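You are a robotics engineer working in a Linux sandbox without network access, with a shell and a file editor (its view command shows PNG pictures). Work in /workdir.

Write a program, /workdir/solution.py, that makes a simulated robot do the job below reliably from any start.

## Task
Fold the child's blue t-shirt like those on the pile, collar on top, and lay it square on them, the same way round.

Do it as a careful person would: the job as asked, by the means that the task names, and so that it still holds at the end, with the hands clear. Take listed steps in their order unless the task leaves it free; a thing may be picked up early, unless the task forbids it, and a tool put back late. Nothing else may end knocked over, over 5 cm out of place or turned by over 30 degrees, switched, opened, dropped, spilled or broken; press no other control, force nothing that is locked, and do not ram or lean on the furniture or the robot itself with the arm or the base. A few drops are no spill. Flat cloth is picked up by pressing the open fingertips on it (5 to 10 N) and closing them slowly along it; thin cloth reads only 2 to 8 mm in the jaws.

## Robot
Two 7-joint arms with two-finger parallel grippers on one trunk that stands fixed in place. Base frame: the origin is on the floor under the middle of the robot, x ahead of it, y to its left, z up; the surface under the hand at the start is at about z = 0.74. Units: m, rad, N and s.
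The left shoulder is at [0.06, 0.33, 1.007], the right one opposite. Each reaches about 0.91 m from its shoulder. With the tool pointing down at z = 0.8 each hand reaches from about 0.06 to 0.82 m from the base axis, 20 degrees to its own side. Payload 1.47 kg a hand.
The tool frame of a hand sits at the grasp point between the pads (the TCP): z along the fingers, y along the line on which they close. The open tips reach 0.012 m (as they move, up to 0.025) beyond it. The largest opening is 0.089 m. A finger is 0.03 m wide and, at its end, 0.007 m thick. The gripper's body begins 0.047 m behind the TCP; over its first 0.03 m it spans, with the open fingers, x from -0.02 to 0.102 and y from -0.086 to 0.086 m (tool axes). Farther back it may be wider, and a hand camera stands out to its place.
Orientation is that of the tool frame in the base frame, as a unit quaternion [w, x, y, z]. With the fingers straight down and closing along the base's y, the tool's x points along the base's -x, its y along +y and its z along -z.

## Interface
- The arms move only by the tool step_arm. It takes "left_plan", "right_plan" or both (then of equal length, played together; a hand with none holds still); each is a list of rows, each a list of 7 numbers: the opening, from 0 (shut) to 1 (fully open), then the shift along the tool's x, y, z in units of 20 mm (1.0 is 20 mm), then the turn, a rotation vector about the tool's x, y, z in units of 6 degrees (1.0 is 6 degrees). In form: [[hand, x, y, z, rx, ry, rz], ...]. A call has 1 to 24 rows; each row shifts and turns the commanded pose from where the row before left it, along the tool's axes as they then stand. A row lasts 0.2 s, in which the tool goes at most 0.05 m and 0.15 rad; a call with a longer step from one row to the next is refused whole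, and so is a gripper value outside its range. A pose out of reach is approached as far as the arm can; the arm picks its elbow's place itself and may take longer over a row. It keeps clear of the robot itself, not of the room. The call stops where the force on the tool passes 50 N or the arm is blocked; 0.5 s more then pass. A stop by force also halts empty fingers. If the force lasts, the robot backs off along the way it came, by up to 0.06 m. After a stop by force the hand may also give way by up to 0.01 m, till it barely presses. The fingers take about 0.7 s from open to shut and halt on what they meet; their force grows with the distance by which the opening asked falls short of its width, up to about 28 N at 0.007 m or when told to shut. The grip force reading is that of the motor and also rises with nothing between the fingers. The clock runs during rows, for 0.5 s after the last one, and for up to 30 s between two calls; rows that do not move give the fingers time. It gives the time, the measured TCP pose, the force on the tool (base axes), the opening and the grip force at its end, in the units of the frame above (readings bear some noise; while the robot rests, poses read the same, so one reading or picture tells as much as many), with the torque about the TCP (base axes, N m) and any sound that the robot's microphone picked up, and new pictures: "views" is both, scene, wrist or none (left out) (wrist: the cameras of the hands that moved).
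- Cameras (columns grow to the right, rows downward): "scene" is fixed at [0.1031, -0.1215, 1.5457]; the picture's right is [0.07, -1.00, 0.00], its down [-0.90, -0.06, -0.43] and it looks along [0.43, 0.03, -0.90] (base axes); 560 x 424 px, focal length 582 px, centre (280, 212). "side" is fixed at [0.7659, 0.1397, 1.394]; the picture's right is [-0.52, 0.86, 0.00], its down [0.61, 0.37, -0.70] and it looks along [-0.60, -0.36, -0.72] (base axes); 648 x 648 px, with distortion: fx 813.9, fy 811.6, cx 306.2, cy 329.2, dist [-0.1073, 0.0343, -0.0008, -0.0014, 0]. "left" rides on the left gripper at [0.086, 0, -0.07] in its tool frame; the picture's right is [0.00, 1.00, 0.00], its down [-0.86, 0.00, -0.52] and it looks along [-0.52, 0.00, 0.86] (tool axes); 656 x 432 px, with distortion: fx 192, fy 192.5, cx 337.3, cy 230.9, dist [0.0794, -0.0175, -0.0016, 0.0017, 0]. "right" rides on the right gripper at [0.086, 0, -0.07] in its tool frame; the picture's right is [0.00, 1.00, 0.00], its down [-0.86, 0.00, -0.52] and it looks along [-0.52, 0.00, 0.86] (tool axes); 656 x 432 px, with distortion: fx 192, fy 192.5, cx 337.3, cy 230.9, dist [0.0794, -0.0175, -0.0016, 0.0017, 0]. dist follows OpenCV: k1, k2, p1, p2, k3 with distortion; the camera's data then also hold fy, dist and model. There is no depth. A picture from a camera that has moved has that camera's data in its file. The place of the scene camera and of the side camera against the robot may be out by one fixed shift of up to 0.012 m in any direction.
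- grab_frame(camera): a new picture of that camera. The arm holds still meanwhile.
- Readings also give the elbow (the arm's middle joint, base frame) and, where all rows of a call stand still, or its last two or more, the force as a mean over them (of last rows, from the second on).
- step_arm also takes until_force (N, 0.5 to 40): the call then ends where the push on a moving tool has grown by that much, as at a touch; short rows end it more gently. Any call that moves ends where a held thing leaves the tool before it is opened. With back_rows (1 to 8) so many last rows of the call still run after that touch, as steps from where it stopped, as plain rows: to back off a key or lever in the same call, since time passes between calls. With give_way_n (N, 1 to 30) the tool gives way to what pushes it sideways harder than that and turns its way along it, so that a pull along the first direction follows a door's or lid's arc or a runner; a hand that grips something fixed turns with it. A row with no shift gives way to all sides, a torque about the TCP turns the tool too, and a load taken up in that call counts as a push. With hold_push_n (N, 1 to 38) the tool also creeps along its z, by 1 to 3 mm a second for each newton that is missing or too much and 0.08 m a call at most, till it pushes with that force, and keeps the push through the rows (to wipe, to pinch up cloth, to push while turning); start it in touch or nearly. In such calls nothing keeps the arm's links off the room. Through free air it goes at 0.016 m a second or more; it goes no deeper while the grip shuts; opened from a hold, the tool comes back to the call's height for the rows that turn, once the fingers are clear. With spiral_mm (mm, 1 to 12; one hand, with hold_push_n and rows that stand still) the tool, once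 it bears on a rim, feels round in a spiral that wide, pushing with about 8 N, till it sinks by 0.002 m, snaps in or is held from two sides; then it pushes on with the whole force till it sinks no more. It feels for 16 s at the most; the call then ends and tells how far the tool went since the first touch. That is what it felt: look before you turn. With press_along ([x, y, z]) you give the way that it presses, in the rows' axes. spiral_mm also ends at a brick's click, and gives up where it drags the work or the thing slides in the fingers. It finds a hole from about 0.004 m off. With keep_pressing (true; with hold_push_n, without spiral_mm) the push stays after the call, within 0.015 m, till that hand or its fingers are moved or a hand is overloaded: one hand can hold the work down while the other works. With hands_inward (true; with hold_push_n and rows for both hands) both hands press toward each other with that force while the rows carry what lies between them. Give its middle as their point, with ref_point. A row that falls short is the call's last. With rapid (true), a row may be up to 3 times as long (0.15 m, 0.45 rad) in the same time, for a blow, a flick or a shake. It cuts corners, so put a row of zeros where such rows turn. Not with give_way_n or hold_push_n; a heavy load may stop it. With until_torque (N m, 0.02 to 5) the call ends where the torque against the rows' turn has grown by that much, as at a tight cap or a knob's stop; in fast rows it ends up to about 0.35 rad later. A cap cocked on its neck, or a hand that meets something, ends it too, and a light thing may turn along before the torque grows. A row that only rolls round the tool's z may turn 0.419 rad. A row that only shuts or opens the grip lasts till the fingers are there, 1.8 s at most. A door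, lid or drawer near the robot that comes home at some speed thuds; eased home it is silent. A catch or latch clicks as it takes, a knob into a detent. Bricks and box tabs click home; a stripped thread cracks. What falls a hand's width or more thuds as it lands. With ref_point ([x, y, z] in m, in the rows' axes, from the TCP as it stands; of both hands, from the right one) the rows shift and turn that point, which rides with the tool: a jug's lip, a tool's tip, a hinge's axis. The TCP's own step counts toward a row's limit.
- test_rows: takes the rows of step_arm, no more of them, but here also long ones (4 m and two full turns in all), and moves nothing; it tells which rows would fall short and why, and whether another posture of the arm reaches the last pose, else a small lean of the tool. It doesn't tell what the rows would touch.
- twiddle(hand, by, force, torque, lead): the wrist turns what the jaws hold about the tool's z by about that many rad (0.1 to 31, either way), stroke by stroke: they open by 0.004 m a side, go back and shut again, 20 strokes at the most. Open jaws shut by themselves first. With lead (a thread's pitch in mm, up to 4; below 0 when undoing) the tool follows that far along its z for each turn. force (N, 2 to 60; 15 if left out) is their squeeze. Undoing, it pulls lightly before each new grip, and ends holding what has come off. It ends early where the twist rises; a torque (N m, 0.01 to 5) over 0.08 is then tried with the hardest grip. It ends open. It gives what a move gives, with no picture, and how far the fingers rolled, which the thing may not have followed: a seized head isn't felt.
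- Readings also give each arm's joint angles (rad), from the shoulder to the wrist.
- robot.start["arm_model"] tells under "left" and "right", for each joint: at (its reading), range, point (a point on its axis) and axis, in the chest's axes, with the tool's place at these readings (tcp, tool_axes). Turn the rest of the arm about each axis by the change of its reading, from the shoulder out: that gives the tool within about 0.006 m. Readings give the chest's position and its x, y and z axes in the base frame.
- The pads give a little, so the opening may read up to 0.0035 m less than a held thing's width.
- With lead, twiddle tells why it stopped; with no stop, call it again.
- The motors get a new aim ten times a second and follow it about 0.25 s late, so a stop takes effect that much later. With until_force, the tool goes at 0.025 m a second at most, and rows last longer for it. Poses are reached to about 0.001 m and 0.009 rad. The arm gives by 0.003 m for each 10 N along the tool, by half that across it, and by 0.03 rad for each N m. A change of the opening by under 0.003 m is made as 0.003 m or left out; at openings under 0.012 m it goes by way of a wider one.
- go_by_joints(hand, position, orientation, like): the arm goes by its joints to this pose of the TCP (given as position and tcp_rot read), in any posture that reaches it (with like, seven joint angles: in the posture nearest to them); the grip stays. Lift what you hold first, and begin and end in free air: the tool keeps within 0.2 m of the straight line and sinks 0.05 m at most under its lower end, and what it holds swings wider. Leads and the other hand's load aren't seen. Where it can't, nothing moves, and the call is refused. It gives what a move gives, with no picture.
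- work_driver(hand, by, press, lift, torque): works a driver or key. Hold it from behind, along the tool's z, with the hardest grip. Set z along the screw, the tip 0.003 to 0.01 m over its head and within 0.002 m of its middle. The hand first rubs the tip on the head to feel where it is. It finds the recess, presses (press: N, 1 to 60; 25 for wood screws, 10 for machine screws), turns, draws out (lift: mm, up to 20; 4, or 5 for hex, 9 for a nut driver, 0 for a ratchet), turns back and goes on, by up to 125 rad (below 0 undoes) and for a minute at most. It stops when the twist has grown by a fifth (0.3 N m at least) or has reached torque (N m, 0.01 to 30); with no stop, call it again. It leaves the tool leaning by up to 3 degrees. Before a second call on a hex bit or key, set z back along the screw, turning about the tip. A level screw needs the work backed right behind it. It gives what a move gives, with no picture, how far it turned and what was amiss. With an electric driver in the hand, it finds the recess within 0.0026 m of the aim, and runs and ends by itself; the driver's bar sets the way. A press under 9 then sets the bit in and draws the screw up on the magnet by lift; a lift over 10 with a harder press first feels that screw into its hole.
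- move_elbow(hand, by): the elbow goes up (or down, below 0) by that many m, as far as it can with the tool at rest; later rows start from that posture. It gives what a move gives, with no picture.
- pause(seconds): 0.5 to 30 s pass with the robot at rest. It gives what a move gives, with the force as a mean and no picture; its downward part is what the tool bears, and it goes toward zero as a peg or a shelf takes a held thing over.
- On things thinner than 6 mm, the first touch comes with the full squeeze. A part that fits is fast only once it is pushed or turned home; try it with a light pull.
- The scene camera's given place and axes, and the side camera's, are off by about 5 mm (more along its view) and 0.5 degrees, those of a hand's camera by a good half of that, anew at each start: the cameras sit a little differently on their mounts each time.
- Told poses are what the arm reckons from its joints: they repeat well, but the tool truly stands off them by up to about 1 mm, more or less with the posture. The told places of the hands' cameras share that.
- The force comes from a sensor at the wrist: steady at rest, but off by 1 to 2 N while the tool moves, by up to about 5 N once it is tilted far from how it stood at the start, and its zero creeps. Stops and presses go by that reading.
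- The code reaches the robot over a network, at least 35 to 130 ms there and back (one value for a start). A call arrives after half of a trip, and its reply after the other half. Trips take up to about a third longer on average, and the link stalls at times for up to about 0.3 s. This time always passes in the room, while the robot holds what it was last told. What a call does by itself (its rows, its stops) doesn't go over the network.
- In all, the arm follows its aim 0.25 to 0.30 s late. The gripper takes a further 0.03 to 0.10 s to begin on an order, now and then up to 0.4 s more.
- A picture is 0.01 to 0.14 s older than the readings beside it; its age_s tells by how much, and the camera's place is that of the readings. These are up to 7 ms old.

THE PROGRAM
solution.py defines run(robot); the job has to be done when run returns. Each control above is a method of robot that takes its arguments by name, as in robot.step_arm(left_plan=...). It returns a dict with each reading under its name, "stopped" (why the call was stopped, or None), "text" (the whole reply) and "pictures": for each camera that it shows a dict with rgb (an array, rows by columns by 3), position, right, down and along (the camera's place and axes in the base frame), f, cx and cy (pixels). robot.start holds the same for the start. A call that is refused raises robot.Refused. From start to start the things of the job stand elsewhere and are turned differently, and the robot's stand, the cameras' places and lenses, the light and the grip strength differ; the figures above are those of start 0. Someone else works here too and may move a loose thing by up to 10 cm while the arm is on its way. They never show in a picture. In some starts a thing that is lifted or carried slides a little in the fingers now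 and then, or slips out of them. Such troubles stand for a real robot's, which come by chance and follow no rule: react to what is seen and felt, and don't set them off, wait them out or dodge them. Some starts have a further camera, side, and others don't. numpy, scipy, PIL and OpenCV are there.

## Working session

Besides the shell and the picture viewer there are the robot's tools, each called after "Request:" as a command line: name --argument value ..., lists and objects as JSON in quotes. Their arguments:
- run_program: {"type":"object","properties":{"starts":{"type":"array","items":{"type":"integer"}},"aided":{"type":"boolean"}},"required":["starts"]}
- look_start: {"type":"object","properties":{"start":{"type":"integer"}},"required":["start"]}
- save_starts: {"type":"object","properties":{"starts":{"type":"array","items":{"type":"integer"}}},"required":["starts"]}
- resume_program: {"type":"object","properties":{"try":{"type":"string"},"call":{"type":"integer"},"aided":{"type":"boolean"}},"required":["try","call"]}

Start 0 reads:
t: 0.0
left_position: [0.4556, 0.0825, 1.0467]
left_tcp_rot: [0.0, 0.0, 1.0, 0.0]
left_force: [0.0, 0.0, 0.0]
left_wrist_torque: [0.0, 0.0, 0.0]
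left_grip_width: 0.0888
left_finger_force: 0.1
left_joint angles: [0.504, -0.044, 0.054, 1.862, 0.003, 1.323, -2.583]
left_elbow: [0.0933, 0.3092, 1.302]
right_position: [0.3851, -0.258, 1.0826]
right_tcp_rot: [0.002, 0.0, 1.0, -0.001]
right_force: [0.0, 0.0, 0.0]
right_wrist_torque: [0.0, 0.0, 0.0]
right_grip_width: 0.0888
right_finger_force: 0.1
right_joint angles: [1.299, -0.752, -0.716, 2.147, -0.469, 1.604, -2.426]
right_elbow: [0.047, -0.5041, 1.2481]
chest position: [-0.0001, -0.0, 1.007]
chest axes: [[1.0, 0.0004, 0.0], [-0.0004, 1.0, 0.0], [0.0, 0.0, 1.0]]
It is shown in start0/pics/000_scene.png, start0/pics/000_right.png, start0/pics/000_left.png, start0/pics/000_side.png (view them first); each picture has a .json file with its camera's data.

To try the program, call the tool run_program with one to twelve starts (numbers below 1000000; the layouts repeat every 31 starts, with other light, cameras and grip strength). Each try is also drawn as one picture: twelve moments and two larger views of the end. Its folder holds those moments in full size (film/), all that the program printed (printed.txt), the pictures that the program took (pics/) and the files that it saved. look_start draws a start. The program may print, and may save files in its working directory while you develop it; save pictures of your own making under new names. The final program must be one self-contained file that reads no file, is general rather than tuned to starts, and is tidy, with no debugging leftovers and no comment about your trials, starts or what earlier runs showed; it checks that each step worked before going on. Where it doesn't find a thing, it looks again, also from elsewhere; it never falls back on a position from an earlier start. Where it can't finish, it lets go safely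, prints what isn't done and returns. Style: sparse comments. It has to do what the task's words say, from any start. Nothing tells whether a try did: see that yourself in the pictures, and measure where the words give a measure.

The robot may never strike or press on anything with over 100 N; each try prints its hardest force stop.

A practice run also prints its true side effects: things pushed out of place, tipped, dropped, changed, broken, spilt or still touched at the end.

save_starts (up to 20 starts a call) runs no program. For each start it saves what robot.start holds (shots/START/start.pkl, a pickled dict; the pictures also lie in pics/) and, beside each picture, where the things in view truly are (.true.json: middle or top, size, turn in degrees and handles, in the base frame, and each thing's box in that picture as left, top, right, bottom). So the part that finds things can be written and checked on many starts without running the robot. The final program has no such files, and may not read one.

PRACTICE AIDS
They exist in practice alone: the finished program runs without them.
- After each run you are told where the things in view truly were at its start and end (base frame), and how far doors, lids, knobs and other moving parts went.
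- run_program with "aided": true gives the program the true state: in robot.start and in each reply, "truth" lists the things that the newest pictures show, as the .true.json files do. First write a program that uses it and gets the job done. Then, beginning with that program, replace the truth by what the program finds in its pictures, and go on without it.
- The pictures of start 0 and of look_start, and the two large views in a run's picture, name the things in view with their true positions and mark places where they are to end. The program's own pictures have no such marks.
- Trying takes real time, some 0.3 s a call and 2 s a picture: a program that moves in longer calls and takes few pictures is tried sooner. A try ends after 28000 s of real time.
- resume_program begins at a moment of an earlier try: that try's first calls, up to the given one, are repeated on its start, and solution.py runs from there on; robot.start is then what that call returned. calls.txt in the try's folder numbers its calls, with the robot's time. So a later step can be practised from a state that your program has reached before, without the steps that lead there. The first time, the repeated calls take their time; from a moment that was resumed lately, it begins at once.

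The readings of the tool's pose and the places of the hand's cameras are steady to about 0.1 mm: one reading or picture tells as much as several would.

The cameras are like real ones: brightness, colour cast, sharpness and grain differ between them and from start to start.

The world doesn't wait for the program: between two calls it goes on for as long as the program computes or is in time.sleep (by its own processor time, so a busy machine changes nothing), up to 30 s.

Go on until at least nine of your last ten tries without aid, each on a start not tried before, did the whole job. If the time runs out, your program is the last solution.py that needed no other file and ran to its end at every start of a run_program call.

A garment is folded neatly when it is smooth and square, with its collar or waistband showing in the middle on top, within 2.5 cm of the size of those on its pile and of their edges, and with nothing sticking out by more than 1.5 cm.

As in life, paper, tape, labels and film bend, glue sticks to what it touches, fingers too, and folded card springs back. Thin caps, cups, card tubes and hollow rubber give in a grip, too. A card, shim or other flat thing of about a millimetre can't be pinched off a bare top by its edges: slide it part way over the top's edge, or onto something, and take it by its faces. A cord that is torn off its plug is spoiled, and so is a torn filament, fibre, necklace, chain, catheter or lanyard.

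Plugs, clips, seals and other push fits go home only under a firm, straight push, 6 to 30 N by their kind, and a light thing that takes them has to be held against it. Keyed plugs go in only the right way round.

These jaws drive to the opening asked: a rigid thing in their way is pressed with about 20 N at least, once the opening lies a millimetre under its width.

```bash
cd /workdir; ls -laR . | head -60; nproc; free -g; python3 -V; pip list 2>/dev/null | head -60
```

```text
.:
total 16
drwxr-xr-x  4 agent agent 4096 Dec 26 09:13 .
drwxr-xr-x 22 root  root  4096 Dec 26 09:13 ..
drwxr-xr-x  2 agent agent 4096 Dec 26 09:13 pics
drwxr-xr-x  3 agent agent 4096 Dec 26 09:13 start0

./pics:
total 8
drwxr-xr-x 2 agent agent 4096 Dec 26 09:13 .
drwxr-xr-x 4 agent agent 4096 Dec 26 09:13 ..

./start0:
total 12
drwxr-xr-x 3 agent agent 4096 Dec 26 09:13 .
drwxr-xr-x 4 agent agent 4096 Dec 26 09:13 ..
drwxr-xr-x 2 agent agent 4096 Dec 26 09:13 pics

./start0/pics:
total 1596
drwxr-xr-x 2 agent agent   4096 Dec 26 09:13 .
drwxr-xr-x 3 agent agent   4096 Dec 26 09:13 ..
-rw-r--r-- 1 agent agent    274 Jan  1  1970 000_left.json
-rw-r--r-- 1 agent agent 354623 Jan  1  1970 000_left.png
-rw-r--r-- 1 agent agent    275 Jan  1  1970 000_right.json
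-rw-r--r-- 1 agent agent 370553 Jan  1  1970 000_right.png
-rw-r--r-- 1 agent agent    198 Jan  1  1970 000_scene.json
-rw-r--r-- 1 agent agent 347066 Jan  1  1970 000_scene.png
-rw-r--r-- 1 agent agent    277 Jan  1  1970 000_side.json
-rw-r--r-- 1 agent agent 530115 Jan  1  1970 000_side.png
2
               total        used        free      shared  buff/cache   available
Mem:               3           0           3           0           0           3
Swap:              0           0           0
Python 3.13.15
```

View /workdir/start0/pics/000_scene.png

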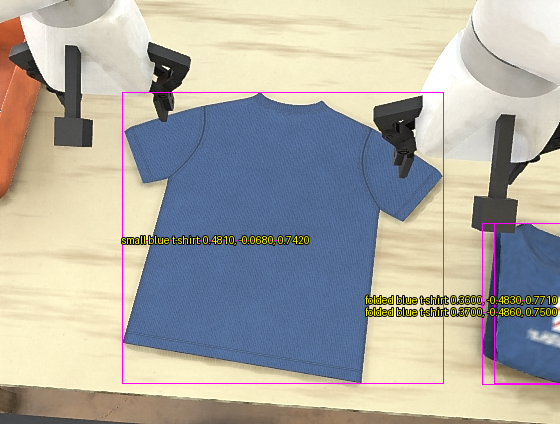

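View /workdir/start0/pics/000_side.png

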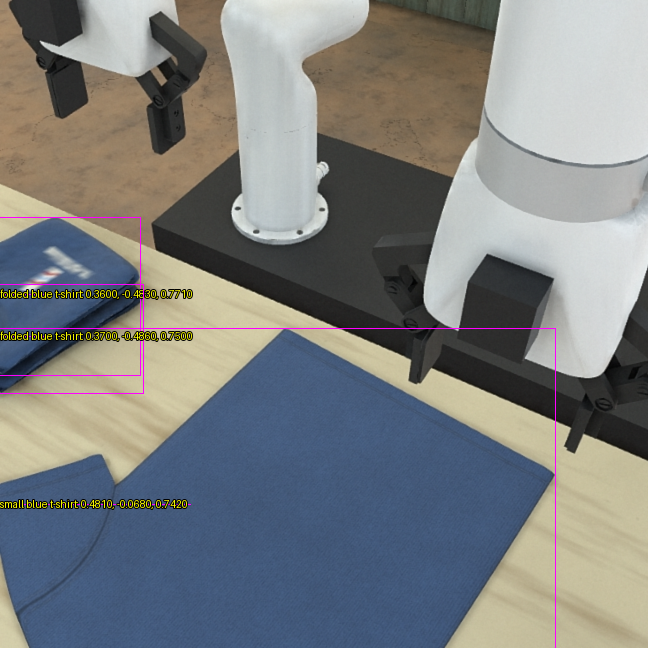

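View /workdir/start0/pics/000_left.png

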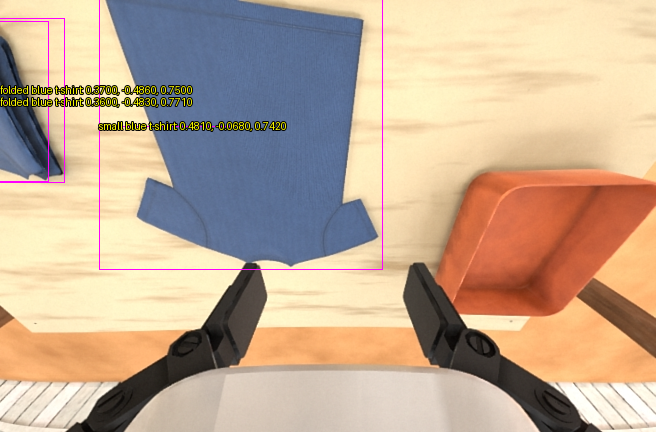

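View /workdir/start0/pics/000_right.png

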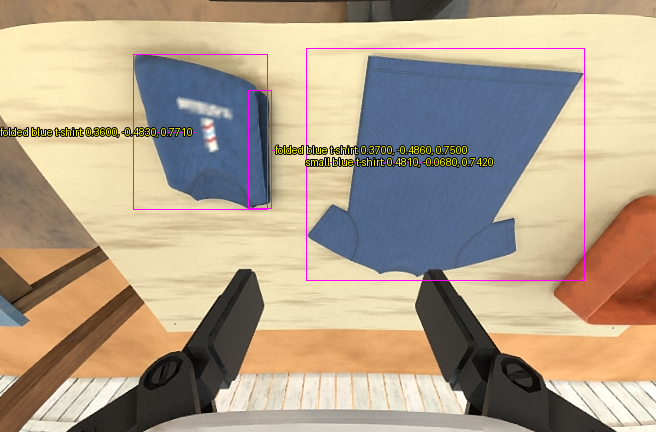

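Request:
save_starts --starts '[0,1,2,3,4,5,6,7,8,9,10,11,12,13,14,15]'

```text
shots/0: start.pkl, pics/000_scene.true.json, pics/000_right.true.json, pics/000_left.true.json, pics/000_side.true.json
shots/1: start.pkl, pics/000_scene.true.json, pics/000_right.true.json, pics/000_left.true.json, pics/000_side.true.json
shots/2: start.pkl, pics/000_scene.true.json, pics/000_right.true.json, pics/000_left.true.json, pics/000_side.true.json
shots/3: start.pkl, pics/000_scene.true.json, pics/000_right.true.json, pics/000_left.true.json, pics/000_side.true.json
shots/4: start.pkl, pics/000_scene.true.json, pics/000_right.true.json, pics/000_left.true.json, pics/000_side.true.json
shots/5: start.pkl, pics/000_scene.true.json, pics/000_right.true.json, pics/000_left.true.json, pics/000_side.true.json
shots/6: start.pkl, pics/000_scene.true.json, pics/000_right.true.json, pics/000_left.true.json, pics/000_side.true.json
shots/7: start.pkl, pics/000_scene.true.json, pics/000_right.true.json, pics/000_left.true.json, pics/000_side.true.json
shots/8: start.pkl, pics/000_scene.true.json, pics/000_right.true.json, pics/000_left.true.json, pics/000_side.true.json
shots/9: start.pkl, pics/000_scene.true.json, pics/000_right.true.json, pics/000_left.true.json, pics/000_side.true.json
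shots/10: start.pkl, pics/000_scene.true.json, pics/000_right.true.json, pics/000_left.true.json, pics/000_side.true.json
shots/11: start.pkl, pics/000_scene.true.json, pics/000_right.true.json, pics/000_left.true.json, pics/000_side.true.json
shots/12: start.pkl, pics/000_scene.true.json, pics/000_right.true.json, pics/000_left.true.json, pics/000_side.true.json
shots/13: start.pkl, pics/000_scene.true.json, pics/000_right.true.json, pics/000_left.true.json, pics/000_side.true.json
shots/14: start.pkl, pics/000_scene.true.json, pics/000_right.true.json, pics/000_left.true.json, pics/000_side.true.json
shots/15: start.pkl, pics/000_scene.true.json, pics/000_right.true.json, pics/000_left.true.json, pics/000_side.true.json
```

```bash
cd /workdir; cat start0/pics/*.json; python3 -c "
import numpy, scipy, cv2, PIL; print(numpy.__version__, scipy.__version__, cv2.__version__, PIL.__version__)
try:
    import matplotlib; print(matplotlib.__version__)
except Exception as e: print(e)
"; ls shots shots/0 shots/0/pics
```

```text
{"position": [0.369, 0.0827, 1.1154], "right": [-0.0005, 1.0, -0.0011], "down": [0.8555, 0.001, 0.5177], "along": [0.5177, -0.0008, -0.8555], "f": 192.0, "cx": 337.3, "cy": 230.9, "fy": 192.5, "dist": [0.0794, -0.0175, -0.0016, 0.0017, 0], "model": "radial", "age_s": 0.019}{"position": [0.2977, -0.2583, 1.1525], "right": [0.0012, 1.0, -0.0024], "down": [0.8541, 0.0003, 0.5201], "along": [0.5201, -0.0027, -0.8541], "f": 192.0, "cx": 337.3, "cy": 230.9, "fy": 192.5, "dist": [0.0794, -0.0175, -0.0016, 0.0017, 0], "model": "radial", "age_s": 0.04}{"position": [0.1031, -0.1215, 1.5457], "right": [0.071, -0.9975, 0.0], "down": [-0.9004, -0.0641, -0.4303], "along": [0.4292, 0.0306, -0.9027], "f": 582.5, "cx": 280.0, "cy": 212.0, "age_s": 0.023}{"position": [0.7659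, 0.1397, 1.394], "right": [-0.5158, 0.8567, 0.0], "down": [0.6148, 0.3701, -0.6965], "along": [-0.5967, -0.3592, -0.7176], "f": 813.9, "cx": 306.2, "cy": 329.2, "fy": 811.6, "dist": [-0.1073, 0.0343, -0.0008, -0.0014, 0], "model": "radial", "age_s": 0.023}2.3.5 1.16.1 4.12.0 12.3.0
No module named 'matplotlib'
shots:
0
1
10
11
12
13
14
15
2
3
4
5
6
7
8
9

shots/0:
pics
start.pkl

shots/0/pics:
000_left.json
000_left.png
000_left.true.json
000_right.json
000_right.png
000_right.true.json
000_scene.json
000_scene.png
000_scene.true.json
000_side.json
000_side.png
000_side.true.json
```

Request:
save_starts --starts '[16,17,18,19,20,21,22,23,24,25,26,27,28,29,30]'

```text
shots/16: start.pkl, pics/000_scene.true.json, pics/000_right.true.json, pics/000_left.true.json, pics/000_side.true.json
shots/17: start.pkl, pics/000_scene.true.json, pics/000_right.true.json, pics/000_left.true.json, pics/000_side.true.json
shots/18: start.pkl, pics/000_scene.true.json, pics/000_right.true.json, pics/000_left.true.json, pics/000_side.true.json
shots/19: start.pkl, pics/000_scene.true.json, pics/000_right.true.json, pics/000_left.true.json, pics/000_side.true.json
shots/20: start.pkl, pics/000_scene.true.json, pics/000_right.true.json, pics/000_left.true.json, pics/000_side.true.json
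shots/21: start.pkl, pics/000_scene.true.json, pics/000_right.true.json, pics/000_left.true.json, pics/000_side.true.json
shots/22: start.pkl, pics/000_scene.true.json, pics/000_right.true.json, pics/000_left.true.json, pics/000_side.true.json
shots/23: start.pkl, pics/000_scene.true.json, pics/000_right.true.json, pics/000_left.true.json, pics/000_side.true.json
shots/24: start.pkl, pics/000_scene.true.json, pics/000_right.true.json, pics/000_left.true.json, pics/000_side.true.json
shots/25: start.pkl, pics/000_scene.true.json, pics/000_right.true.json, pics/000_left.true.json, pics/000_side.true.json
shots/26: start.pkl, pics/000_scene.true.json, pics/000_right.true.json, pics/000_left.true.json, pics/000_side.true.json
shots/27: start.pkl, pics/000_scene.true.json, pics/000_right.true.json, pics/000_left.true.json, pics/000_side.true.json
shots/28: start.pkl, pics/000_scene.true.json, pics/000_right.true.json, pics/000_left.true.json, pics/000_side.true.json
shots/29: start.pkl, pics/000_scene.true.json, pics/000_right.true.json, pics/000_left.true.json, pics/000_side.true.json
shots/30: start.pkl, pics/000_scene.true.json, pics/000_right.true.json, pics/000_left.true.json, pics/000_side.true.json
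```

```bash
cd /workdir; cat shots/0/pics/000_right.true.json; echo; python3 -c "
import pickle
d=pickle.load(open('shots/0/start.pkl','rb'))
for k,v in d.items():
    if k=='pictures':
        for c,p in v.items(): print(c,{a:(b if a!='rgb' else b.shape) for a,b in p.items()})
    else: print(k,repr(v))
"
```

```text
{"time_s": 0.0, "things": [{"name": "small blue t-shirt", "centre": [0.481, -0.068, 0.742], "corners": [[0.235, -0.212, 0.742], [0.572, -0.33, 0.743], [0.619, 0.172, 0.743], [0.266, 0.119, 0.742]], "top_z": 0.748, "own_corners": [[0.235, -0.212, 0.742], [0.266, 0.119, 0.742], [0.619, 0.172, 0.743], [0.572, -0.33, 0.743]], "lies_open": 1.0, "neck": [0.683, -0.087, 0.742], "box": [306, 48, 584, 280]}, {"name": "folded blue t-shirt", "centre": [0.36, -0.483, 0.771], "size": [0.189, 0.229, 0.021], "yaw": -100.0, "tilt": 0, "foot_top_z": [0.761, 0.782], "box": [133, 54, 267, 209]}, {"name": "folded blue t-shirt", "centre": [0.37, -0.486, 0.75], "size": [0.189, 0.229, 0.021], "yaw": -103.0, "tilt": 0, "foot_top_z": [0.738, 0.762], "box": [248, 90, 271, 208]}]}
stopped None
text 't: 0.0\nleft_position: [0.4556, 0.0825, 1.0467]\nleft_tcp_rot: [0.0, 0.0, 1.0, 0.0]\nleft_force: [0.0, 0.0, 0.0]\nleft_wrist_torque: [0.0, 0.0, 0.0]\nleft_grip_width: 0.0888\nleft_finger_force: 0.1\nleft_joint angles: [0.504, -0.044, 0.054, 1.862, 0.003, 1.323, -2.583]\nleft_elbow: [0.0933, 0.3092, 1.302]\nright_position: [0.3851, -0.258, 1.0826]\nright_tcp_rot: [0.002, 0.0, 1.0, -0.001]\nright_force: [0.0, 0.0, 0.0]\nright_wrist_torque: [0.0, 0.0, 0.0]\nright_grip_width: 0.0888\nright_finger_force: 0.1\nright_joint angles: [1.299, -0.752, -0.716, 2.147, -0.469, 1.604, -2.426]\nright_elbow: [0.047, -0.5041, 1.2481]\nchest position: [-0.0001, -0.0, 1.007]\nchest axes: [[1.0, 0.0004, 0.0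], [-0.0004, 1.0, 0.0], [0.0, 0.0, 1.0]]'
t 0.0
left_position [0.4556, 0.0825, 1.0467]
left_tcp_rot [0.0, 0.0, 1.0, 0.0]
left_force [0.0, 0.0, 0.0]
left_wrist_torque [0.0, 0.0, 0.0]
left_grip_width 0.0888
left_finger_force 0.1
left_joint angles [0.504, -0.044, 0.054, 1.862, 0.003, 1.323, -2.583]
left_elbow [0.0933, 0.3092, 1.302]
right_position [0.3851, -0.258, 1.0826]
right_tcp_rot [0.002, 0.0, 1.0, -0.001]
right_force [0.0, 0.0, 0.0]
right_wrist_torque [0.0, 0.0, 0.0]
right_grip_width 0.0888
right_finger_force 0.1
right_joint angles [1.299, -0.752, -0.716, 2.147, -0.469, 1.604, -2.426]
right_elbow [0.047, -0.5041, 1.2481]
chest position [-0.0001, -0.0, 1.007]
chest axes [[1.0, 0.0004, 0.0], [-0.0004, 1.0, 0.0], [0.0, 0.0, 1.0]]
scene {'position': array([ 0.1031, -0.1215,  1.5457]), 'right': array([ 0.071 , -0.9975,  0.    ]), 'down': array([-0.9004, -0.0641, -0.4303]), 'along': array([ 0.4292,  0.0306, -0.9027]), 'f': 582.5, 'cx': 280.0, 'cy': 212.0, 'age_s': 0.023, 'rgb': (424, 560, 3)}
right {'position': array([ 0.2977, -0.2583,  1.1525]), 'right': array([ 0.0012,  1.    , -0.0024]), 'down': array([8.541e-01, 3.000e-04, 5.201e-01]), 'along': array([ 0.5201, -0.0027, -0.8541]), 'f': 192.0, 'cx': 337.3, 'cy': 230.9, 'fy': 192.5, 'dist': array([ 0.0794, -0.0175, -0.0016,  0.0017,  0.    ]), 'model': 'radial', 'age_s': 0.04, 'rgb': (432, 656, 3)}
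left {'position': array([0.369 , 0.0827, 1.1154]), 'right': array([-5.0e-04,  1.0e+00, -1.1e-03]), 'down': array([0.8555, 0.001 , 0.5177]), 'along': array([ 5.177e-01, -8.000e-04, -8.555e-01]), 'f': 192.0, 'cx': 337.3, 'cy': 230.9, 'fy': 192.5, 'dist': array([ 0.0794, -0.0175, -0.0016,  0.0017,  0.    ]), 'model': 'radial', 'age_s': 0.019, 'rgb': (432, 656, 3)}
side {'position': array([0.7659, 0.1397, 1.394 ]), 'right': array([-0.5158,  0.8567,  0.    ]), 'down': array([ 0.6148,  0.3701, -0.6965]), 'along': array([-0.5967, -0.3592, -0.7176]), 'f': 813.9, 'cx': 306.2, 'cy': 329.2, 'fy': 811.6, 'dist': array([-0.1073,  0.0343, -0.0008, -0.0014,  0.    ]), 'model': 'radial', 'age_s': 0.023, 'rgb': (648, 648, 3)}
arm_model {'left': {'at': [0.50457, -0.04451, 0.05341, 1.86262, 0.00262, 1.32244, -2.58379], 'range': [[-3.05433, 3.05433], [-2.02458, 2.05949], [-3.05433, 3.05433], [-0.05236, 3.15905], [-3.05433, 3.05433], [-1.65806, 3.10669], [-3.05433, 3.05433]], 'point': [[0.06, 0.33, 0.0], [0.06, 0.33, 0.0], [0.0486, 0.3363, 0.2927], [0.0931, 0.3085, 0.295], [0.3909, 0.1227, 0.2863], [0.3909, 0.1227, 0.2863], [0.4555, 0.0824, 0.1894]], 'axis': [[0.0, 0.0, -1.0], [0.4835, 0.8754, 0.0], [0.0389, -0.0215, -0.999], [0.5294, 0.8483, 0.0024], [-0.8228, 0.5128, 0.2449], [0.5289, 0.8487, -0.0002], [-0.0007, 0.0007, 1.0]], 'slides': [False, False, False, False, False, False, False], 'tcp': [0.4556, 0.0823, 0.0396], 'tool_axes': [[-1.0, -0.0005, -0.0007], [-0.0005, 1.0, -0.0007], [0.0007, -0.0007, -1.0]]}, 'right': {'at': [1.29835, -0.75189, -0.71593, 2.14588, -0.4688, 1.60396, -2.42601], 'range': [[-3.05433, 3.05433], [-2.02458, 2.05949], [-3.05433, 3.05433], [-0.05236, 3.15905], [-3.05433, 3.05433], [-1.65806, 3.10669], [-3.05433, 3.05433]], 'point': [[0.06, -0.33, 0.0], [0.06, -0.33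, 0.0], [0.0062, -0.5227, 0.214], [0.0471, -0.5041, 0.2411], [0.3266, -0.3077, 0.3223], [0.3266, -0.3077, 0.3223], [0.3844, -0.258, 0.2254]], 'axis': [[0.0, 0.0, 1.0], [-0.9631, 0.2691, 0.0], [-0.1838, -0.6578, 0.7304], [-0.5976, 0.6647, 0.4483], [0.7548, 0.655, 0.035], [-0.6553, 0.7554, -0.0036], [0.0039, -0.0014, -1.0]], 'slides': [False, False, False, False, False, False, False], 'tcp': [0.385, -0.2582, 0.0756], 'tool_axes': [[-1.0, 0.0011, -0.0039], [0.0011, 1.0, -0.0014], [0.0039, -0.0014, -1.0]]}}
```

```bash
cd /workdir; mkdir -p dev out; cat > dev/overview.py <<'E'
import pickle, json, numpy as np, cv2, glob
for s in range(31):
    d=pickle.load(open(f'shots/{s}/start.pkl','rb'))
    th={}
    for f in sorted(glob.glob(f'shots/{s}/pics/*.true.json')):
        for t in json.load(open(f))['things']:
            th[(t['name'],tuple(t['centre']))]=t
    print('---',s,list(d['pictures']),d['left_position'],d['right_position'],d['chest position'], np.round(d['pictures']['scene']['position'],2))
    for t in th.values():
        if 'neck' in t:
            c=np.array(t['own_corners']); hem=c[1]-c[0]; mid=(c[0]+c[1])/2; ax=np.array(t['neck'])-mid
            print('  ',t['name'],t['centre'],'hemw %.3f len %.3f ang %.0f span %.3f'%(np.linalg.norm(hem),np.linalg.norm(ax),np.degrees(np.arctan2(ax[1],ax[0])),np.linalg.norm(c[2]-c[3])),'hemmid',mid.round(3),t['lies_open'],t['top_z'])
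        else: print('  ',t['name'],t['centre'],t.get('size'),t.get('yaw'),t.get('foot_top_z'))
E
python3 dev/overview.py
```

```text
--- 0 ['scene', 'right', 'left', 'side'] [0.4556, 0.0825, 1.0467] [0.3851, -0.258, 1.0826] [-0.0001, -0.0, 1.007] [ 0.1  -0.12  1.55]
   small blue t-shirt [0.481, -0.068, 0.742] hemw 0.332 len 0.434 ang -5 span 0.504 hemmid [ 0.25  -0.046  0.742] 1.0 0.748
   folded blue t-shirt [0.36, -0.483, 0.771] [0.189, 0.229, 0.021] -100.0 [0.761, 0.782]
   folded blue t-shirt [0.37, -0.486, 0.75] [0.189, 0.229, 0.021] -103.0 [0.738, 0.762]
--- 1 ['scene', 'right', 'left', 'side'] [0.4259, 0.1818, 1.0373] [0.4385, -0.2183, 1.0615] [0.0, -0.0001, 1.0071] [ 0.1  -0.09  1.57]
   small blue t-shirt [0.465, 0.03, 0.742] hemw 0.332 len 0.435 ang 2 span 0.504 hemmid [0.233 0.023 0.742] 1.0 0.75
   folded blue t-shirt [0.468, -0.451, 0.771] [0.189, 0.229, 0.021] -57.0 [0.761, 0.782]
   folded blue t-shirt [0.473, -0.445, 0.75] [0.189, 0.229, 0.021] -59.0 [0.738, 0.762]
--- 2 ['scene', 'right', 'left', 'side'] [0.4098, 0.2154, 1.0685] [0.4337, -0.1613, 1.0638] [-0.0001, 0.0001, 1.007] [ 0.61 -0.01  1.55]
   small blue t-shirt [0.477, 0.035, 0.742] hemw 0.333 len 0.434 ang 6 span 0.505 hemmid [0.247 0.01  0.742] 1.0 0.749
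   folded blue t-shirt [0.496, -0.427, 0.771] [0.189, 0.229, 0.021] -56.0 [0.761, 0.782]
   folded blue t-shirt [0.501, -0.421, 0.75] [0.189, 0.229, 0.021] -59.0 [0.738, 0.762]
--- 3 ['scene', 'right', 'left', 'side'] [0.4387, 0.147, 1.0473] [0.4974, -0.2622, 1.0074] [-0.0002, 0.0, 1.0068] [ 0.44 -0.03  1.61]
   small blue t-shirt [0.507, 0.058, 0.742] hemw 0.333 len 0.435 ang -11 span 0.505 hemmid [0.279 0.104 0.742] 1.0 0.748
   folded blue t-shirt [0.394, -0.376, 0.771] [0.189, 0.229, 0.021] -79.0 [0.761, 0.782]
   folded blue t-shirt [0.404, -0.364, 0.75] [0.189, 0.229, 0.021] -81.0 [0.738, 0.762]
--- 4 ['scene', 'right', 'left', 'side'] [0.4306, 0.1699, 1.0254] [0.4687, -0.2434, 0.991] [-0.0, -0.0001, 1.007] [ 0.39 -0.02  1.6 ]
   small blue t-shirt [0.466, -0.029, 0.742] hemw 0.332 len 0.435 ang -1 span 0.504 hemmid [ 0.234 -0.025  0.742] 1.0 0.748
   folded blue t-shirt [0.432, -0.464, 0.771] [0.189, 0.229, 0.021] -86.0 [0.761, 0.782]
   folded blue t-shirt [0.445, -0.458, 0.75] [0.189, 0.229, 0.021] -89.0 [0.738, 0.762]
--- 5 ['scene', 'right', 'left', 'side'] [0.4414, 0.139, 1.026] [0.5168, -0.1912, 0.9765] [0.0001, 0.0, 1.0071] [ 0.3  -0.03  1.58]
   small blue t-shirt [0.452, 0.011, 0.742] hemw 0.332 len 0.435 ang 2 span 0.504 hemmid [0.22  0.004 0.742] 1.0 0.748
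   folded blue t-shirt [0.434, -0.423, 0.771] [0.189, 0.229, 0.021] -72.0 [0.761, 0.782]
   folded blue t-shirt [0.443, -0.413, 0.75] [0.189, 0.229, 0.021] -74.0 [0.738, 0.762]
--- 6 ['scene', 'right', 'left', 'side'] [0.4194, 0.196, 1.0826] [0.4077, -0.219, 1.0276] [0.0001, -0.0001, 1.0069] [ 0.61 -0.07  1.57]
   small blue t-shirt [0.501, 0.053, 0.742] hemw 0.332 len 0.434 ang -5 span 0.505 hemmid [0.27  0.074 0.742] 1.0 0.748
   folded blue t-shirt [0.417, -0.432, 0.771] [0.189, 0.229, 0.021] -79.0 [0.761, 0.782]
   folded blue t-shirt [0.428, -0.42, 0.75] [0.189, 0.229, 0.021] -82.0 [0.738, 0.762]
--- 7 ['scene', 'right', 'left', 'side'] [0.4267, 0.178, 1.0688] [0.4811, -0.2316, 1.0076] [0.0001, 0.0001, 1.0072] [0.39 0.02 1.62]
   small blue t-shirt [0.478, 0.073, 0.742] hemw 0.332 len 0.434 ang -9 span 0.505 hemmid [0.25  0.11  0.742] 1.0 0.75
   folded blue t-shirt [0.376, -0.437, 0.771] [0.189, 0.229, 0.021] -110.0 [0.761, 0.782]
   folded blue t-shirt [0.385, -0.434, 0.75] [0.189, 0.229, 0.021] -113.0 [0.738, 0.762]
--- 8 ['scene', 'right', 'left', 'side'] [0.4136, 0.2083, 1.0824] [0.4348, -0.1569, 1.0366] [-0.0001, 0.0001, 1.007] [0.53 0.06 1.58]
   small blue t-shirt [0.49, 0.008, 0.742] hemw 0.332 len 0.435 ang 2 span 0.504 hemmid [ 0.258 -0.001  0.742] 1.0 0.748
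   folded blue t-shirt [0.37, -0.38, 0.771] [0.189, 0.229, 0.021] -87.0 [0.761, 0.782]
   folded blue t-shirt [0.381, -0.375, 0.75] [0.189, 0.229, 0.021] -90.0 [0.738, 0.762]
--- 9 ['scene', 'right', 'left', 'side'] [0.4179, 0.1994, 1.0133] [0.4493, -0.111, 0.98] [0.0, -0.0001, 1.007] [0.29 0.05 1.57]
   small blue t-shirt [0.487, 0.095, 0.742] hemw 0.333 len 0.434 ang 7 span 0.505 hemmid [0.257 0.068 0.742] 1.0 0.748
   folded blue t-shirt [0.457, -0.383, 0.771] [0.189, 0.229, 0.021] -94.0 [0.761, 0.782]
   folded blue t-shirt [0.467, -0.384, 0.75] [0.189, 0.229, 0.021] -97.0 [0.738, 0.762]
--- 10 ['scene', 'right', 'left', 'side'] [0.4682, 0.2387, 1.0058] [0.4394, -0.1459, 1.0096] [0.0, 0.0, 1.0072] [0.1  0.13 1.54]
   small blue t-shirt [0.489, 0.054, 0.742] hemw 0.333 len 0.434 ang -9 span 0.505 hemmid [0.26  0.09  0.742] 1.0 0.748
   folded blue t-shirt [0.454, -0.426, 0.771] [0.189, 0.229, 0.021] -115.0 [0.761, 0.782]
   folded blue t-shirt [0.463, -0.422, 0.75] [0.189, 0.229, 0.021] -118.0 [0.738, 0.762]
   wash basket [0.62, 0.56, 0.782] [0.24, 0.31, 0.085] -90.0 [0.74, 0.825]
--- 11 ['scene', 'right', 'left', 'side'] [0.4367, 0.1537, 1.0229] [0.4182, -0.1978, 1.0348] [-0.0001, -0.0001, 1.007] [ 0.37 -0.12  1.57]
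   small blue t-shirt [0.481, 0.039, 0.742] hemw 0.333 len 0.434 ang 9 span 0.505 hemmid [0.252 0.004 0.742] 1.0 0.749
   folded blue t-shirt [0.387, -0.364, 0.771] [0.189, 0.229, 0.021] -80.0 [0.761, 0.782]
   folded blue t-shirt [0.398, -0.353, 0.75] [0.189, 0.229, 0.021] -83.0 [0.738, 0.762]
--- 12 ['scene', 'right', 'left', 'side'] [0.4553, 0.2102, 1.0078] [0.4353, -0.158, 1.0612] [0.0001, -0.0, 1.0071] [ 0.09 -0.09  1.54]
   small blue t-shirt [0.475, 0.057, 0.742] hemw 0.333 len 0.435 ang -0 span 0.505 hemmid [0.244 0.058 0.742] 1.0 0.749
   folded blue t-shirt [0.458, -0.428, 0.771] [0.189, 0.229, 0.021] -75.0 [0.761, 0.782]
   folded blue t-shirt [0.468, -0.415, 0.75] [0.189, 0.229, 0.021] -77.0 [0.738, 0.762]
--- 13 ['scene', 'right', 'left', 'side'] [0.407, 0.221, 1.0817] [0.458, -0.0682, 1.0379] [0.0, 0.0, 1.007] [0.61 0.07 1.54]
   small blue t-shirt [0.531, 0.145, 0.742] hemw 0.334 len 0.434 ang -10 span 0.504 hemmid [0.303 0.184 0.742] 1.0 0.748
   folded blue t-shirt [0.523, -0.287, 0.771] [0.189, 0.229, 0.021] -107.0 [0.761, 0.782]
   folded blue t-shirt [0.532, -0.286, 0.75] [0.189, 0.229, 0.021] -109.0 [0.738, 0.762]
--- 14 ['scene', 'right', 'left', 'side'] [0.4263, 0.1798, 1.0162] [0.4375, -0.1497, 0.9962] [-0.0001, 0.0003, 1.0069] [ 0.52 -0.1   1.54]
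   small blue t-shirt [0.495, 0.053, 0.742] hemw 0.333 len 0.434 ang 8 span 0.505 hemmid [0.266 0.021 0.742] 1.0 0.748
   folded blue t-shirt [0.412, -0.443, 0.771] [0.189, 0.229, 0.021] -98.0 [0.761, 0.782]
   folded blue t-shirt [0.422, -0.447, 0.75] [0.189, 0.229, 0.021] -101.0 [0.738, 0.762]
--- 15 ['scene', 'right', 'left', 'side'] [0.4463, 0.2946, 0.9888] [0.453, -0.097, 0.9989] [0.0001, -0.0001, 1.0072] [0.11 0.08 1.54]
   small blue t-shirt [0.503, 0.084, 0.742] hemw 0.333 len 0.434 ang 4 span 0.505 hemmid [0.272 0.067 0.742] 1.0 0.748
   folded blue t-shirt [0.454, -0.351, 0.771] [0.189, 0.229, 0.021] -100.0 [0.761, 0.782]
   folded blue t-shirt [0.464, -0.354, 0.75] [0.189, 0.229, 0.021] -102.0 [0.738, 0.762]
   wash basket [0.62, 0.61, 0.782] [0.24, 0.31, 0.085] -90.0 [0.74, 0.825]
--- 16 ['scene', 'right', 'left', 'side'] [0.4288, 0.1734, 1.0063] [0.4178, -0.2015, 1.0753] [-0.0001, -0.0, 1.007] [ 0.25 -0.11  1.59]
   small blue t-shirt [0.481, 0.073, 0.742] hemw 0.333 len 0.435 ang -6 span 0.504 hemmid [0.25  0.096 0.742] 1.0 0.748
   folded blue t-shirt [0.449, -0.4, 0.771] [0.189, 0.229, 0.021] -81.0 [0.761, 0.782]
   folded blue t-shirt [0.461, -0.389, 0.75] [0.189, 0.229, 0.021] -84.0 [0.738, 0.762]
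--- 17 ['scene', 'right', 'left', 'side'] [0.4528, 0.2829, 0.9762] [0.3807, -0.093, 1.0617] [-0.0001, 0.0002, 1.007] [0.59 0.12 1.55]
   small blue t-shirt [0.491, 0.096, 0.742] hemw 0.332 len 0.435 ang 8 span 0.504 hemmid [0.262 0.062 0.742] 1.0 0.748
   folded blue t-shirt [0.414, -0.394, 0.771] [0.189, 0.229, 0.021] -89.0 [0.761, 0.782]
   wash basket [0.62, 0.61, 0.782] [0.24, 0.31, 0.085] -90.0 [0.74, 0.825]
   folded blue t-shirt [0.424, -0.39, 0.75] [0.189, 0.229, 0.021] -91.0 [0.738, 0.762]
--- 18 ['scene', 'right', 'left', 'side'] [0.4871, 0.219, 0.9889] [0.5677, -0.3039, 0.9904] [-0.0001, -0.0, 1.007] [ 0.46 -0.    1.67]
   small blue t-shirt [0.484, 0.046, 0.742] hemw 0.333 len 0.434 ang 11 span 0.505 hemmid [0.256 0.003 0.742] 1.0 0.748
   folded blue t-shirt [0.341, -0.431, 0.771] [0.189, 0.229, 0.021] -87.0 [0.761, 0.782]
   folded blue t-shirt [0.352, -0.425, 0.75] [0.189, 0.229, 0.021] -90.0 [0.738, 0.762]
   wash basket [0.62, 0.56, 0.782] [0.24, 0.31, 0.085] -90.0 [0.74, 0.825]
--- 19 ['scene', 'right', 'left', 'side'] [0.4742, 0.1995, 0.9956] [0.4411, -0.1393, 1.0578] [0.0, 0.0, 1.0068] [ 0.5  -0.05  1.57]
   small blue t-shirt [0.507, 0.056, 0.742] hemw 0.333 len 0.434 ang -11 span 0.504 hemmid [0.279 0.098 0.742] 1.0 0.748
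   folded blue t-shirt [0.42, -0.441, 0.771] [0.189, 0.229, 0.021] -100.0 [0.761, 0.782]
   folded blue t-shirt [0.43, -0.443, 0.75] [0.189, 0.229, 0.021] -103.0 [0.738, 0.762]
--- 20 ['scene', 'right', 'left', 'side'] [0.4302, 0.1703, 1.0521] [0.4292, -0.1732, 1.0752] [-0.0002, 0.0002, 1.007] [ 0.14 -0.08  1.57]
   small blue t-shirt [0.458, 0.01, 0.742] hemw 0.333 len 0.435 ang 0 span 0.505 hemmid [0.226 0.009 0.742] 1.0 0.749
   folded blue t-shirt [0.444, -0.388, 0.771] [0.189, 0.229, 0.021] -82.0 [0.761, 0.782]
   folded blue t-shirt [0.456, -0.378, 0.75] [0.189, 0.229, 0.021] -85.0 [0.738, 0.762]
--- 21 ['scene', 'right', 'left', 'side'] [0.4535, 0.282, 1.0323] [0.4379, -0.1498, 1.051] [-0.0001, 0.0001, 1.007] [0.1  0.19 1.56]
   small blue t-shirt [0.488, 0.096, 0.742] hemw 0.333 len 0.435 ang -11 span 0.505 hemmid [0.26  0.142 0.742] 1.0 0.75
   folded blue t-shirt [0.394, -0.364, 0.771] [0.189, 0.229, 0.021] -71.0 [0.761, 0.782]
   folded blue t-shirt [0.403, -0.354, 0.75] [0.189, 0.229, 0.021] -74.0 [0.738, 0.762]
--- 22 ['scene', 'right', 'left', 'side'] [0.4354, 0.2776, 1.0173] [0.4472, -0.1194, 0.9867] [-0.0002, -0.0002, 1.007] [0.51 0.03 1.57]
   small blue t-shirt [0.511, 0.091, 0.742] hemw 0.333 len 0.435 ang 6 span 0.505 hemmid [0.281 0.066 0.742] 1.0 0.748
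   folded blue t-shirt [0.463, -0.385, 0.771] [0.189, 0.229, 0.021] -60.0 [0.761, 0.782]
   folded blue t-shirt [0.469, -0.38, 0.75] [0.189, 0.229, 0.021] -62.0 [0.738, 0.762]
--- 23 ['scene', 'right', 'left', 'side'] [0.4683, 0.2494, 1.0297] [0.4098, -0.2143, 1.0827] [-0.0001, -0.0001, 1.007] [0.47 0.12 1.62]
   small blue t-shirt [0.514, 0.027, 0.742] hemw 0.333 len 0.435 ang -0 span 0.505 hemmid [0.282 0.028 0.742] 1.0 0.748
   folded blue t-shirt [0.382, -0.387, 0.771] [0.189, 0.229, 0.021] -71.0 [0.761, 0.782]
   folded blue t-shirt [0.39, -0.378, 0.75] [0.189, 0.229, 0.021] -73.0 [0.738, 0.762]
   wash basket [0.62, 0.56, 0.782] [0.24, 0.31, 0.085] -90.0 [0.74, 0.825]
--- 24 ['scene', 'right', 'left', 'side'] [0.4714, 0.2517, 0.9879] [0.4286, -0.1757, 1.0801] [-0.0, 0.0001, 1.0072] [0.62 0.12 1.57]
   small blue t-shirt [0.476, 0.043, 0.742] hemw 0.333 len 0.434 ang 8 span 0.504 hemmid [0.246 0.012 0.742] 1.0 0.748
   folded blue t-shirt [0.405, -0.435, 0.771] [0.189, 0.229, 0.021] -61.0 [0.761, 0.782]
   wash basket [0.62, 0.56, 0.782] [0.24, 0.31, 0.085] -90.0 [0.74, 0.825]
   folded blue t-shirt [0.411, -0.431, 0.75] [0.189, 0.229, 0.021] -64.0 [0.738, 0.762]
--- 25 ['scene', 'right', 'left', 'side'] [0.4541, 0.0898, 1.0287] [0.4552, -0.2861, 0.9981] [0.0001, -0.0001, 1.007] [ 0.57 -0.01  1.55]
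   small blue t-shirt [0.532, -0.091, 0.742] hemw 0.333 len 0.435 ang 1 span 0.504 hemmid [ 0.3   -0.094  0.742] 1.0 0.749
   folded blue t-shirt [0.385, -0.538, 0.771] [0.189, 0.229, 0.021] -97.0 [0.761, 0.782]
   folded blue t-shirt [0.395, -0.541, 0.75] [0.189, 0.229, 0.021] -99.0 [0.738, 0.762]
--- 26 ['scene', 'right', 'left', 'side'] [0.3974, 0.2379, 1.0822] [0.4798, -0.1004, 1.0519] [0.0001, -0.0001, 1.007] [0.45 0.01 1.59]
   small blue t-shirt [0.537, 0.142, 0.742] hemw 0.333 len 0.434 ang 6 span 0.505 hemmid [0.307 0.118 0.742] 1.0 0.748
   folded blue t-shirt [0.381, -0.264, 0.771] [0.189, 0.229, 0.021] -85.0 [0.761, 0.782]
   folded blue t-shirt [0.393, -0.257, 0.75] [0.189, 0.229, 0.021] -88.0 [0.738, 0.762]
--- 27 ['scene', 'right', 'left', 'side'] [0.471, 0.4011, 1.0038] [0.3847, -0.0732, 1.056] [-0.0001, -0.0001, 1.007] [0.47 0.1  1.62]
   small blue t-shirt [0.478, 0.157, 0.742] hemw 0.333 len 0.434 ang 9 span 0.504 hemmid [0.249 0.122 0.742] 1.0 0.748
   folded blue t-shirt [0.459, -0.285, 0.771] [0.189, 0.229, 0.021] -104.0 [0.761, 0.782]
   folded blue t-shirt [0.468, -0.285, 0.75] [0.189, 0.229, 0.021] -107.0 [0.738, 0.762]
   wash basket [0.62, 0.66, 0.782] [0.24, 0.31, 0.085] -90.0 [0.74, 0.825]
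--- 28 ['scene', 'right', 'left', 'side'] [0.4272, 0.1776, 1.0169] [0.4902, -0.2644, 0.9941] [0.0001, -0.0, 1.0071] [0.28 0.01 1.62]
   small blue t-shirt [0.459, 0.065, 0.742] hemw 0.333 len 0.435 ang 1 span 0.505 hemmid [0.228 0.062 0.742] 1.0 0.75
   folded blue t-shirt [0.399, -0.439, 0.771] [0.189, 0.229, 0.021] -79.0 [0.761, 0.782]
   folded blue t-shirt [0.41, -0.427, 0.75] [0.189, 0.229, 0.021] -82.0 [0.738, 0.762]
--- 29 ['scene', 'right', 'left', 'side'] [0.4343, 0.1598, 0.9915] [0.585, -0.2696, 0.9902] [-0.0001, -0.0, 1.007] [0.55 0.16 1.58]
   small blue t-shirt [0.544, 0.075, 0.742] hemw 0.333 len 0.434 ang 4 span 0.505 hemmid [0.313 0.058 0.742] 1.0 0.748
   folded blue t-shirt [0.455, -0.367, 0.771] [0.189, 0.229, 0.021] -87.0 [0.761, 0.782]
   folded blue t-shirt [0.466, -0.361, 0.75] [0.189, 0.229, 0.021] -90.0 [0.738, 0.762]
--- 30 ['scene', 'right', 'left', 'side'] [0.4902, 0.211, 0.9888] [0.4183, -0.1984, 1.0314] [0.0, 0.0, 1.0071] [0.3  0.01 1.61]
   small blue t-shirt [0.491, 0.049, 0.742] hemw 0.333 len 0.435 ang 14 span 0.504 hemmid [ 0.266 -0.008  0.742] 1.0 0.749
   folded blue t-shirt [0.442, -0.443, 0.771] [0.189, 0.229, 0.021] -110.0 [0.761, 0.782]
   folded blue t-shirt [0.452, -0.44, 0.75] [0.189, 0.229, 0.021] -113.0 [0.738, 0.762]
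   wash basket [0.62, 0.56, 0.782] [0.24, 0.31, 0.085] -90.0 [0.74, 0.825]
```

```bash
cd /workdir; cat > dev/mont.py <<'E'
import pickle, numpy as np, cv2
for k,(a,b) in enumerate([(0,16),(16,31)]):
  for cam in ['scene','right']:
    ims=[]
    for s in range(a,b):
        d=pickle.load(open(f'shots/{s}/start.pkl','rb'))
        im=cv2.resize(d['pictures'][cam]['rgb'][:,:,::-1],(440,310),interpolation=cv2.INTER_AREA).copy()
        cv2.putText(im,str(s),(5,25),0,0.9,(0,0,255),2); ims.append(im)
    while len(ims)<16: ims.append(ims[0]*0)
    cv2.imwrite(f'out/m_{cam}{k}.png',np.vstack([np.hstack(ims[i*4:i*4+4]) for i in range(4)]))
E
python3 dev/mont.py
```

```text
(no output)
```

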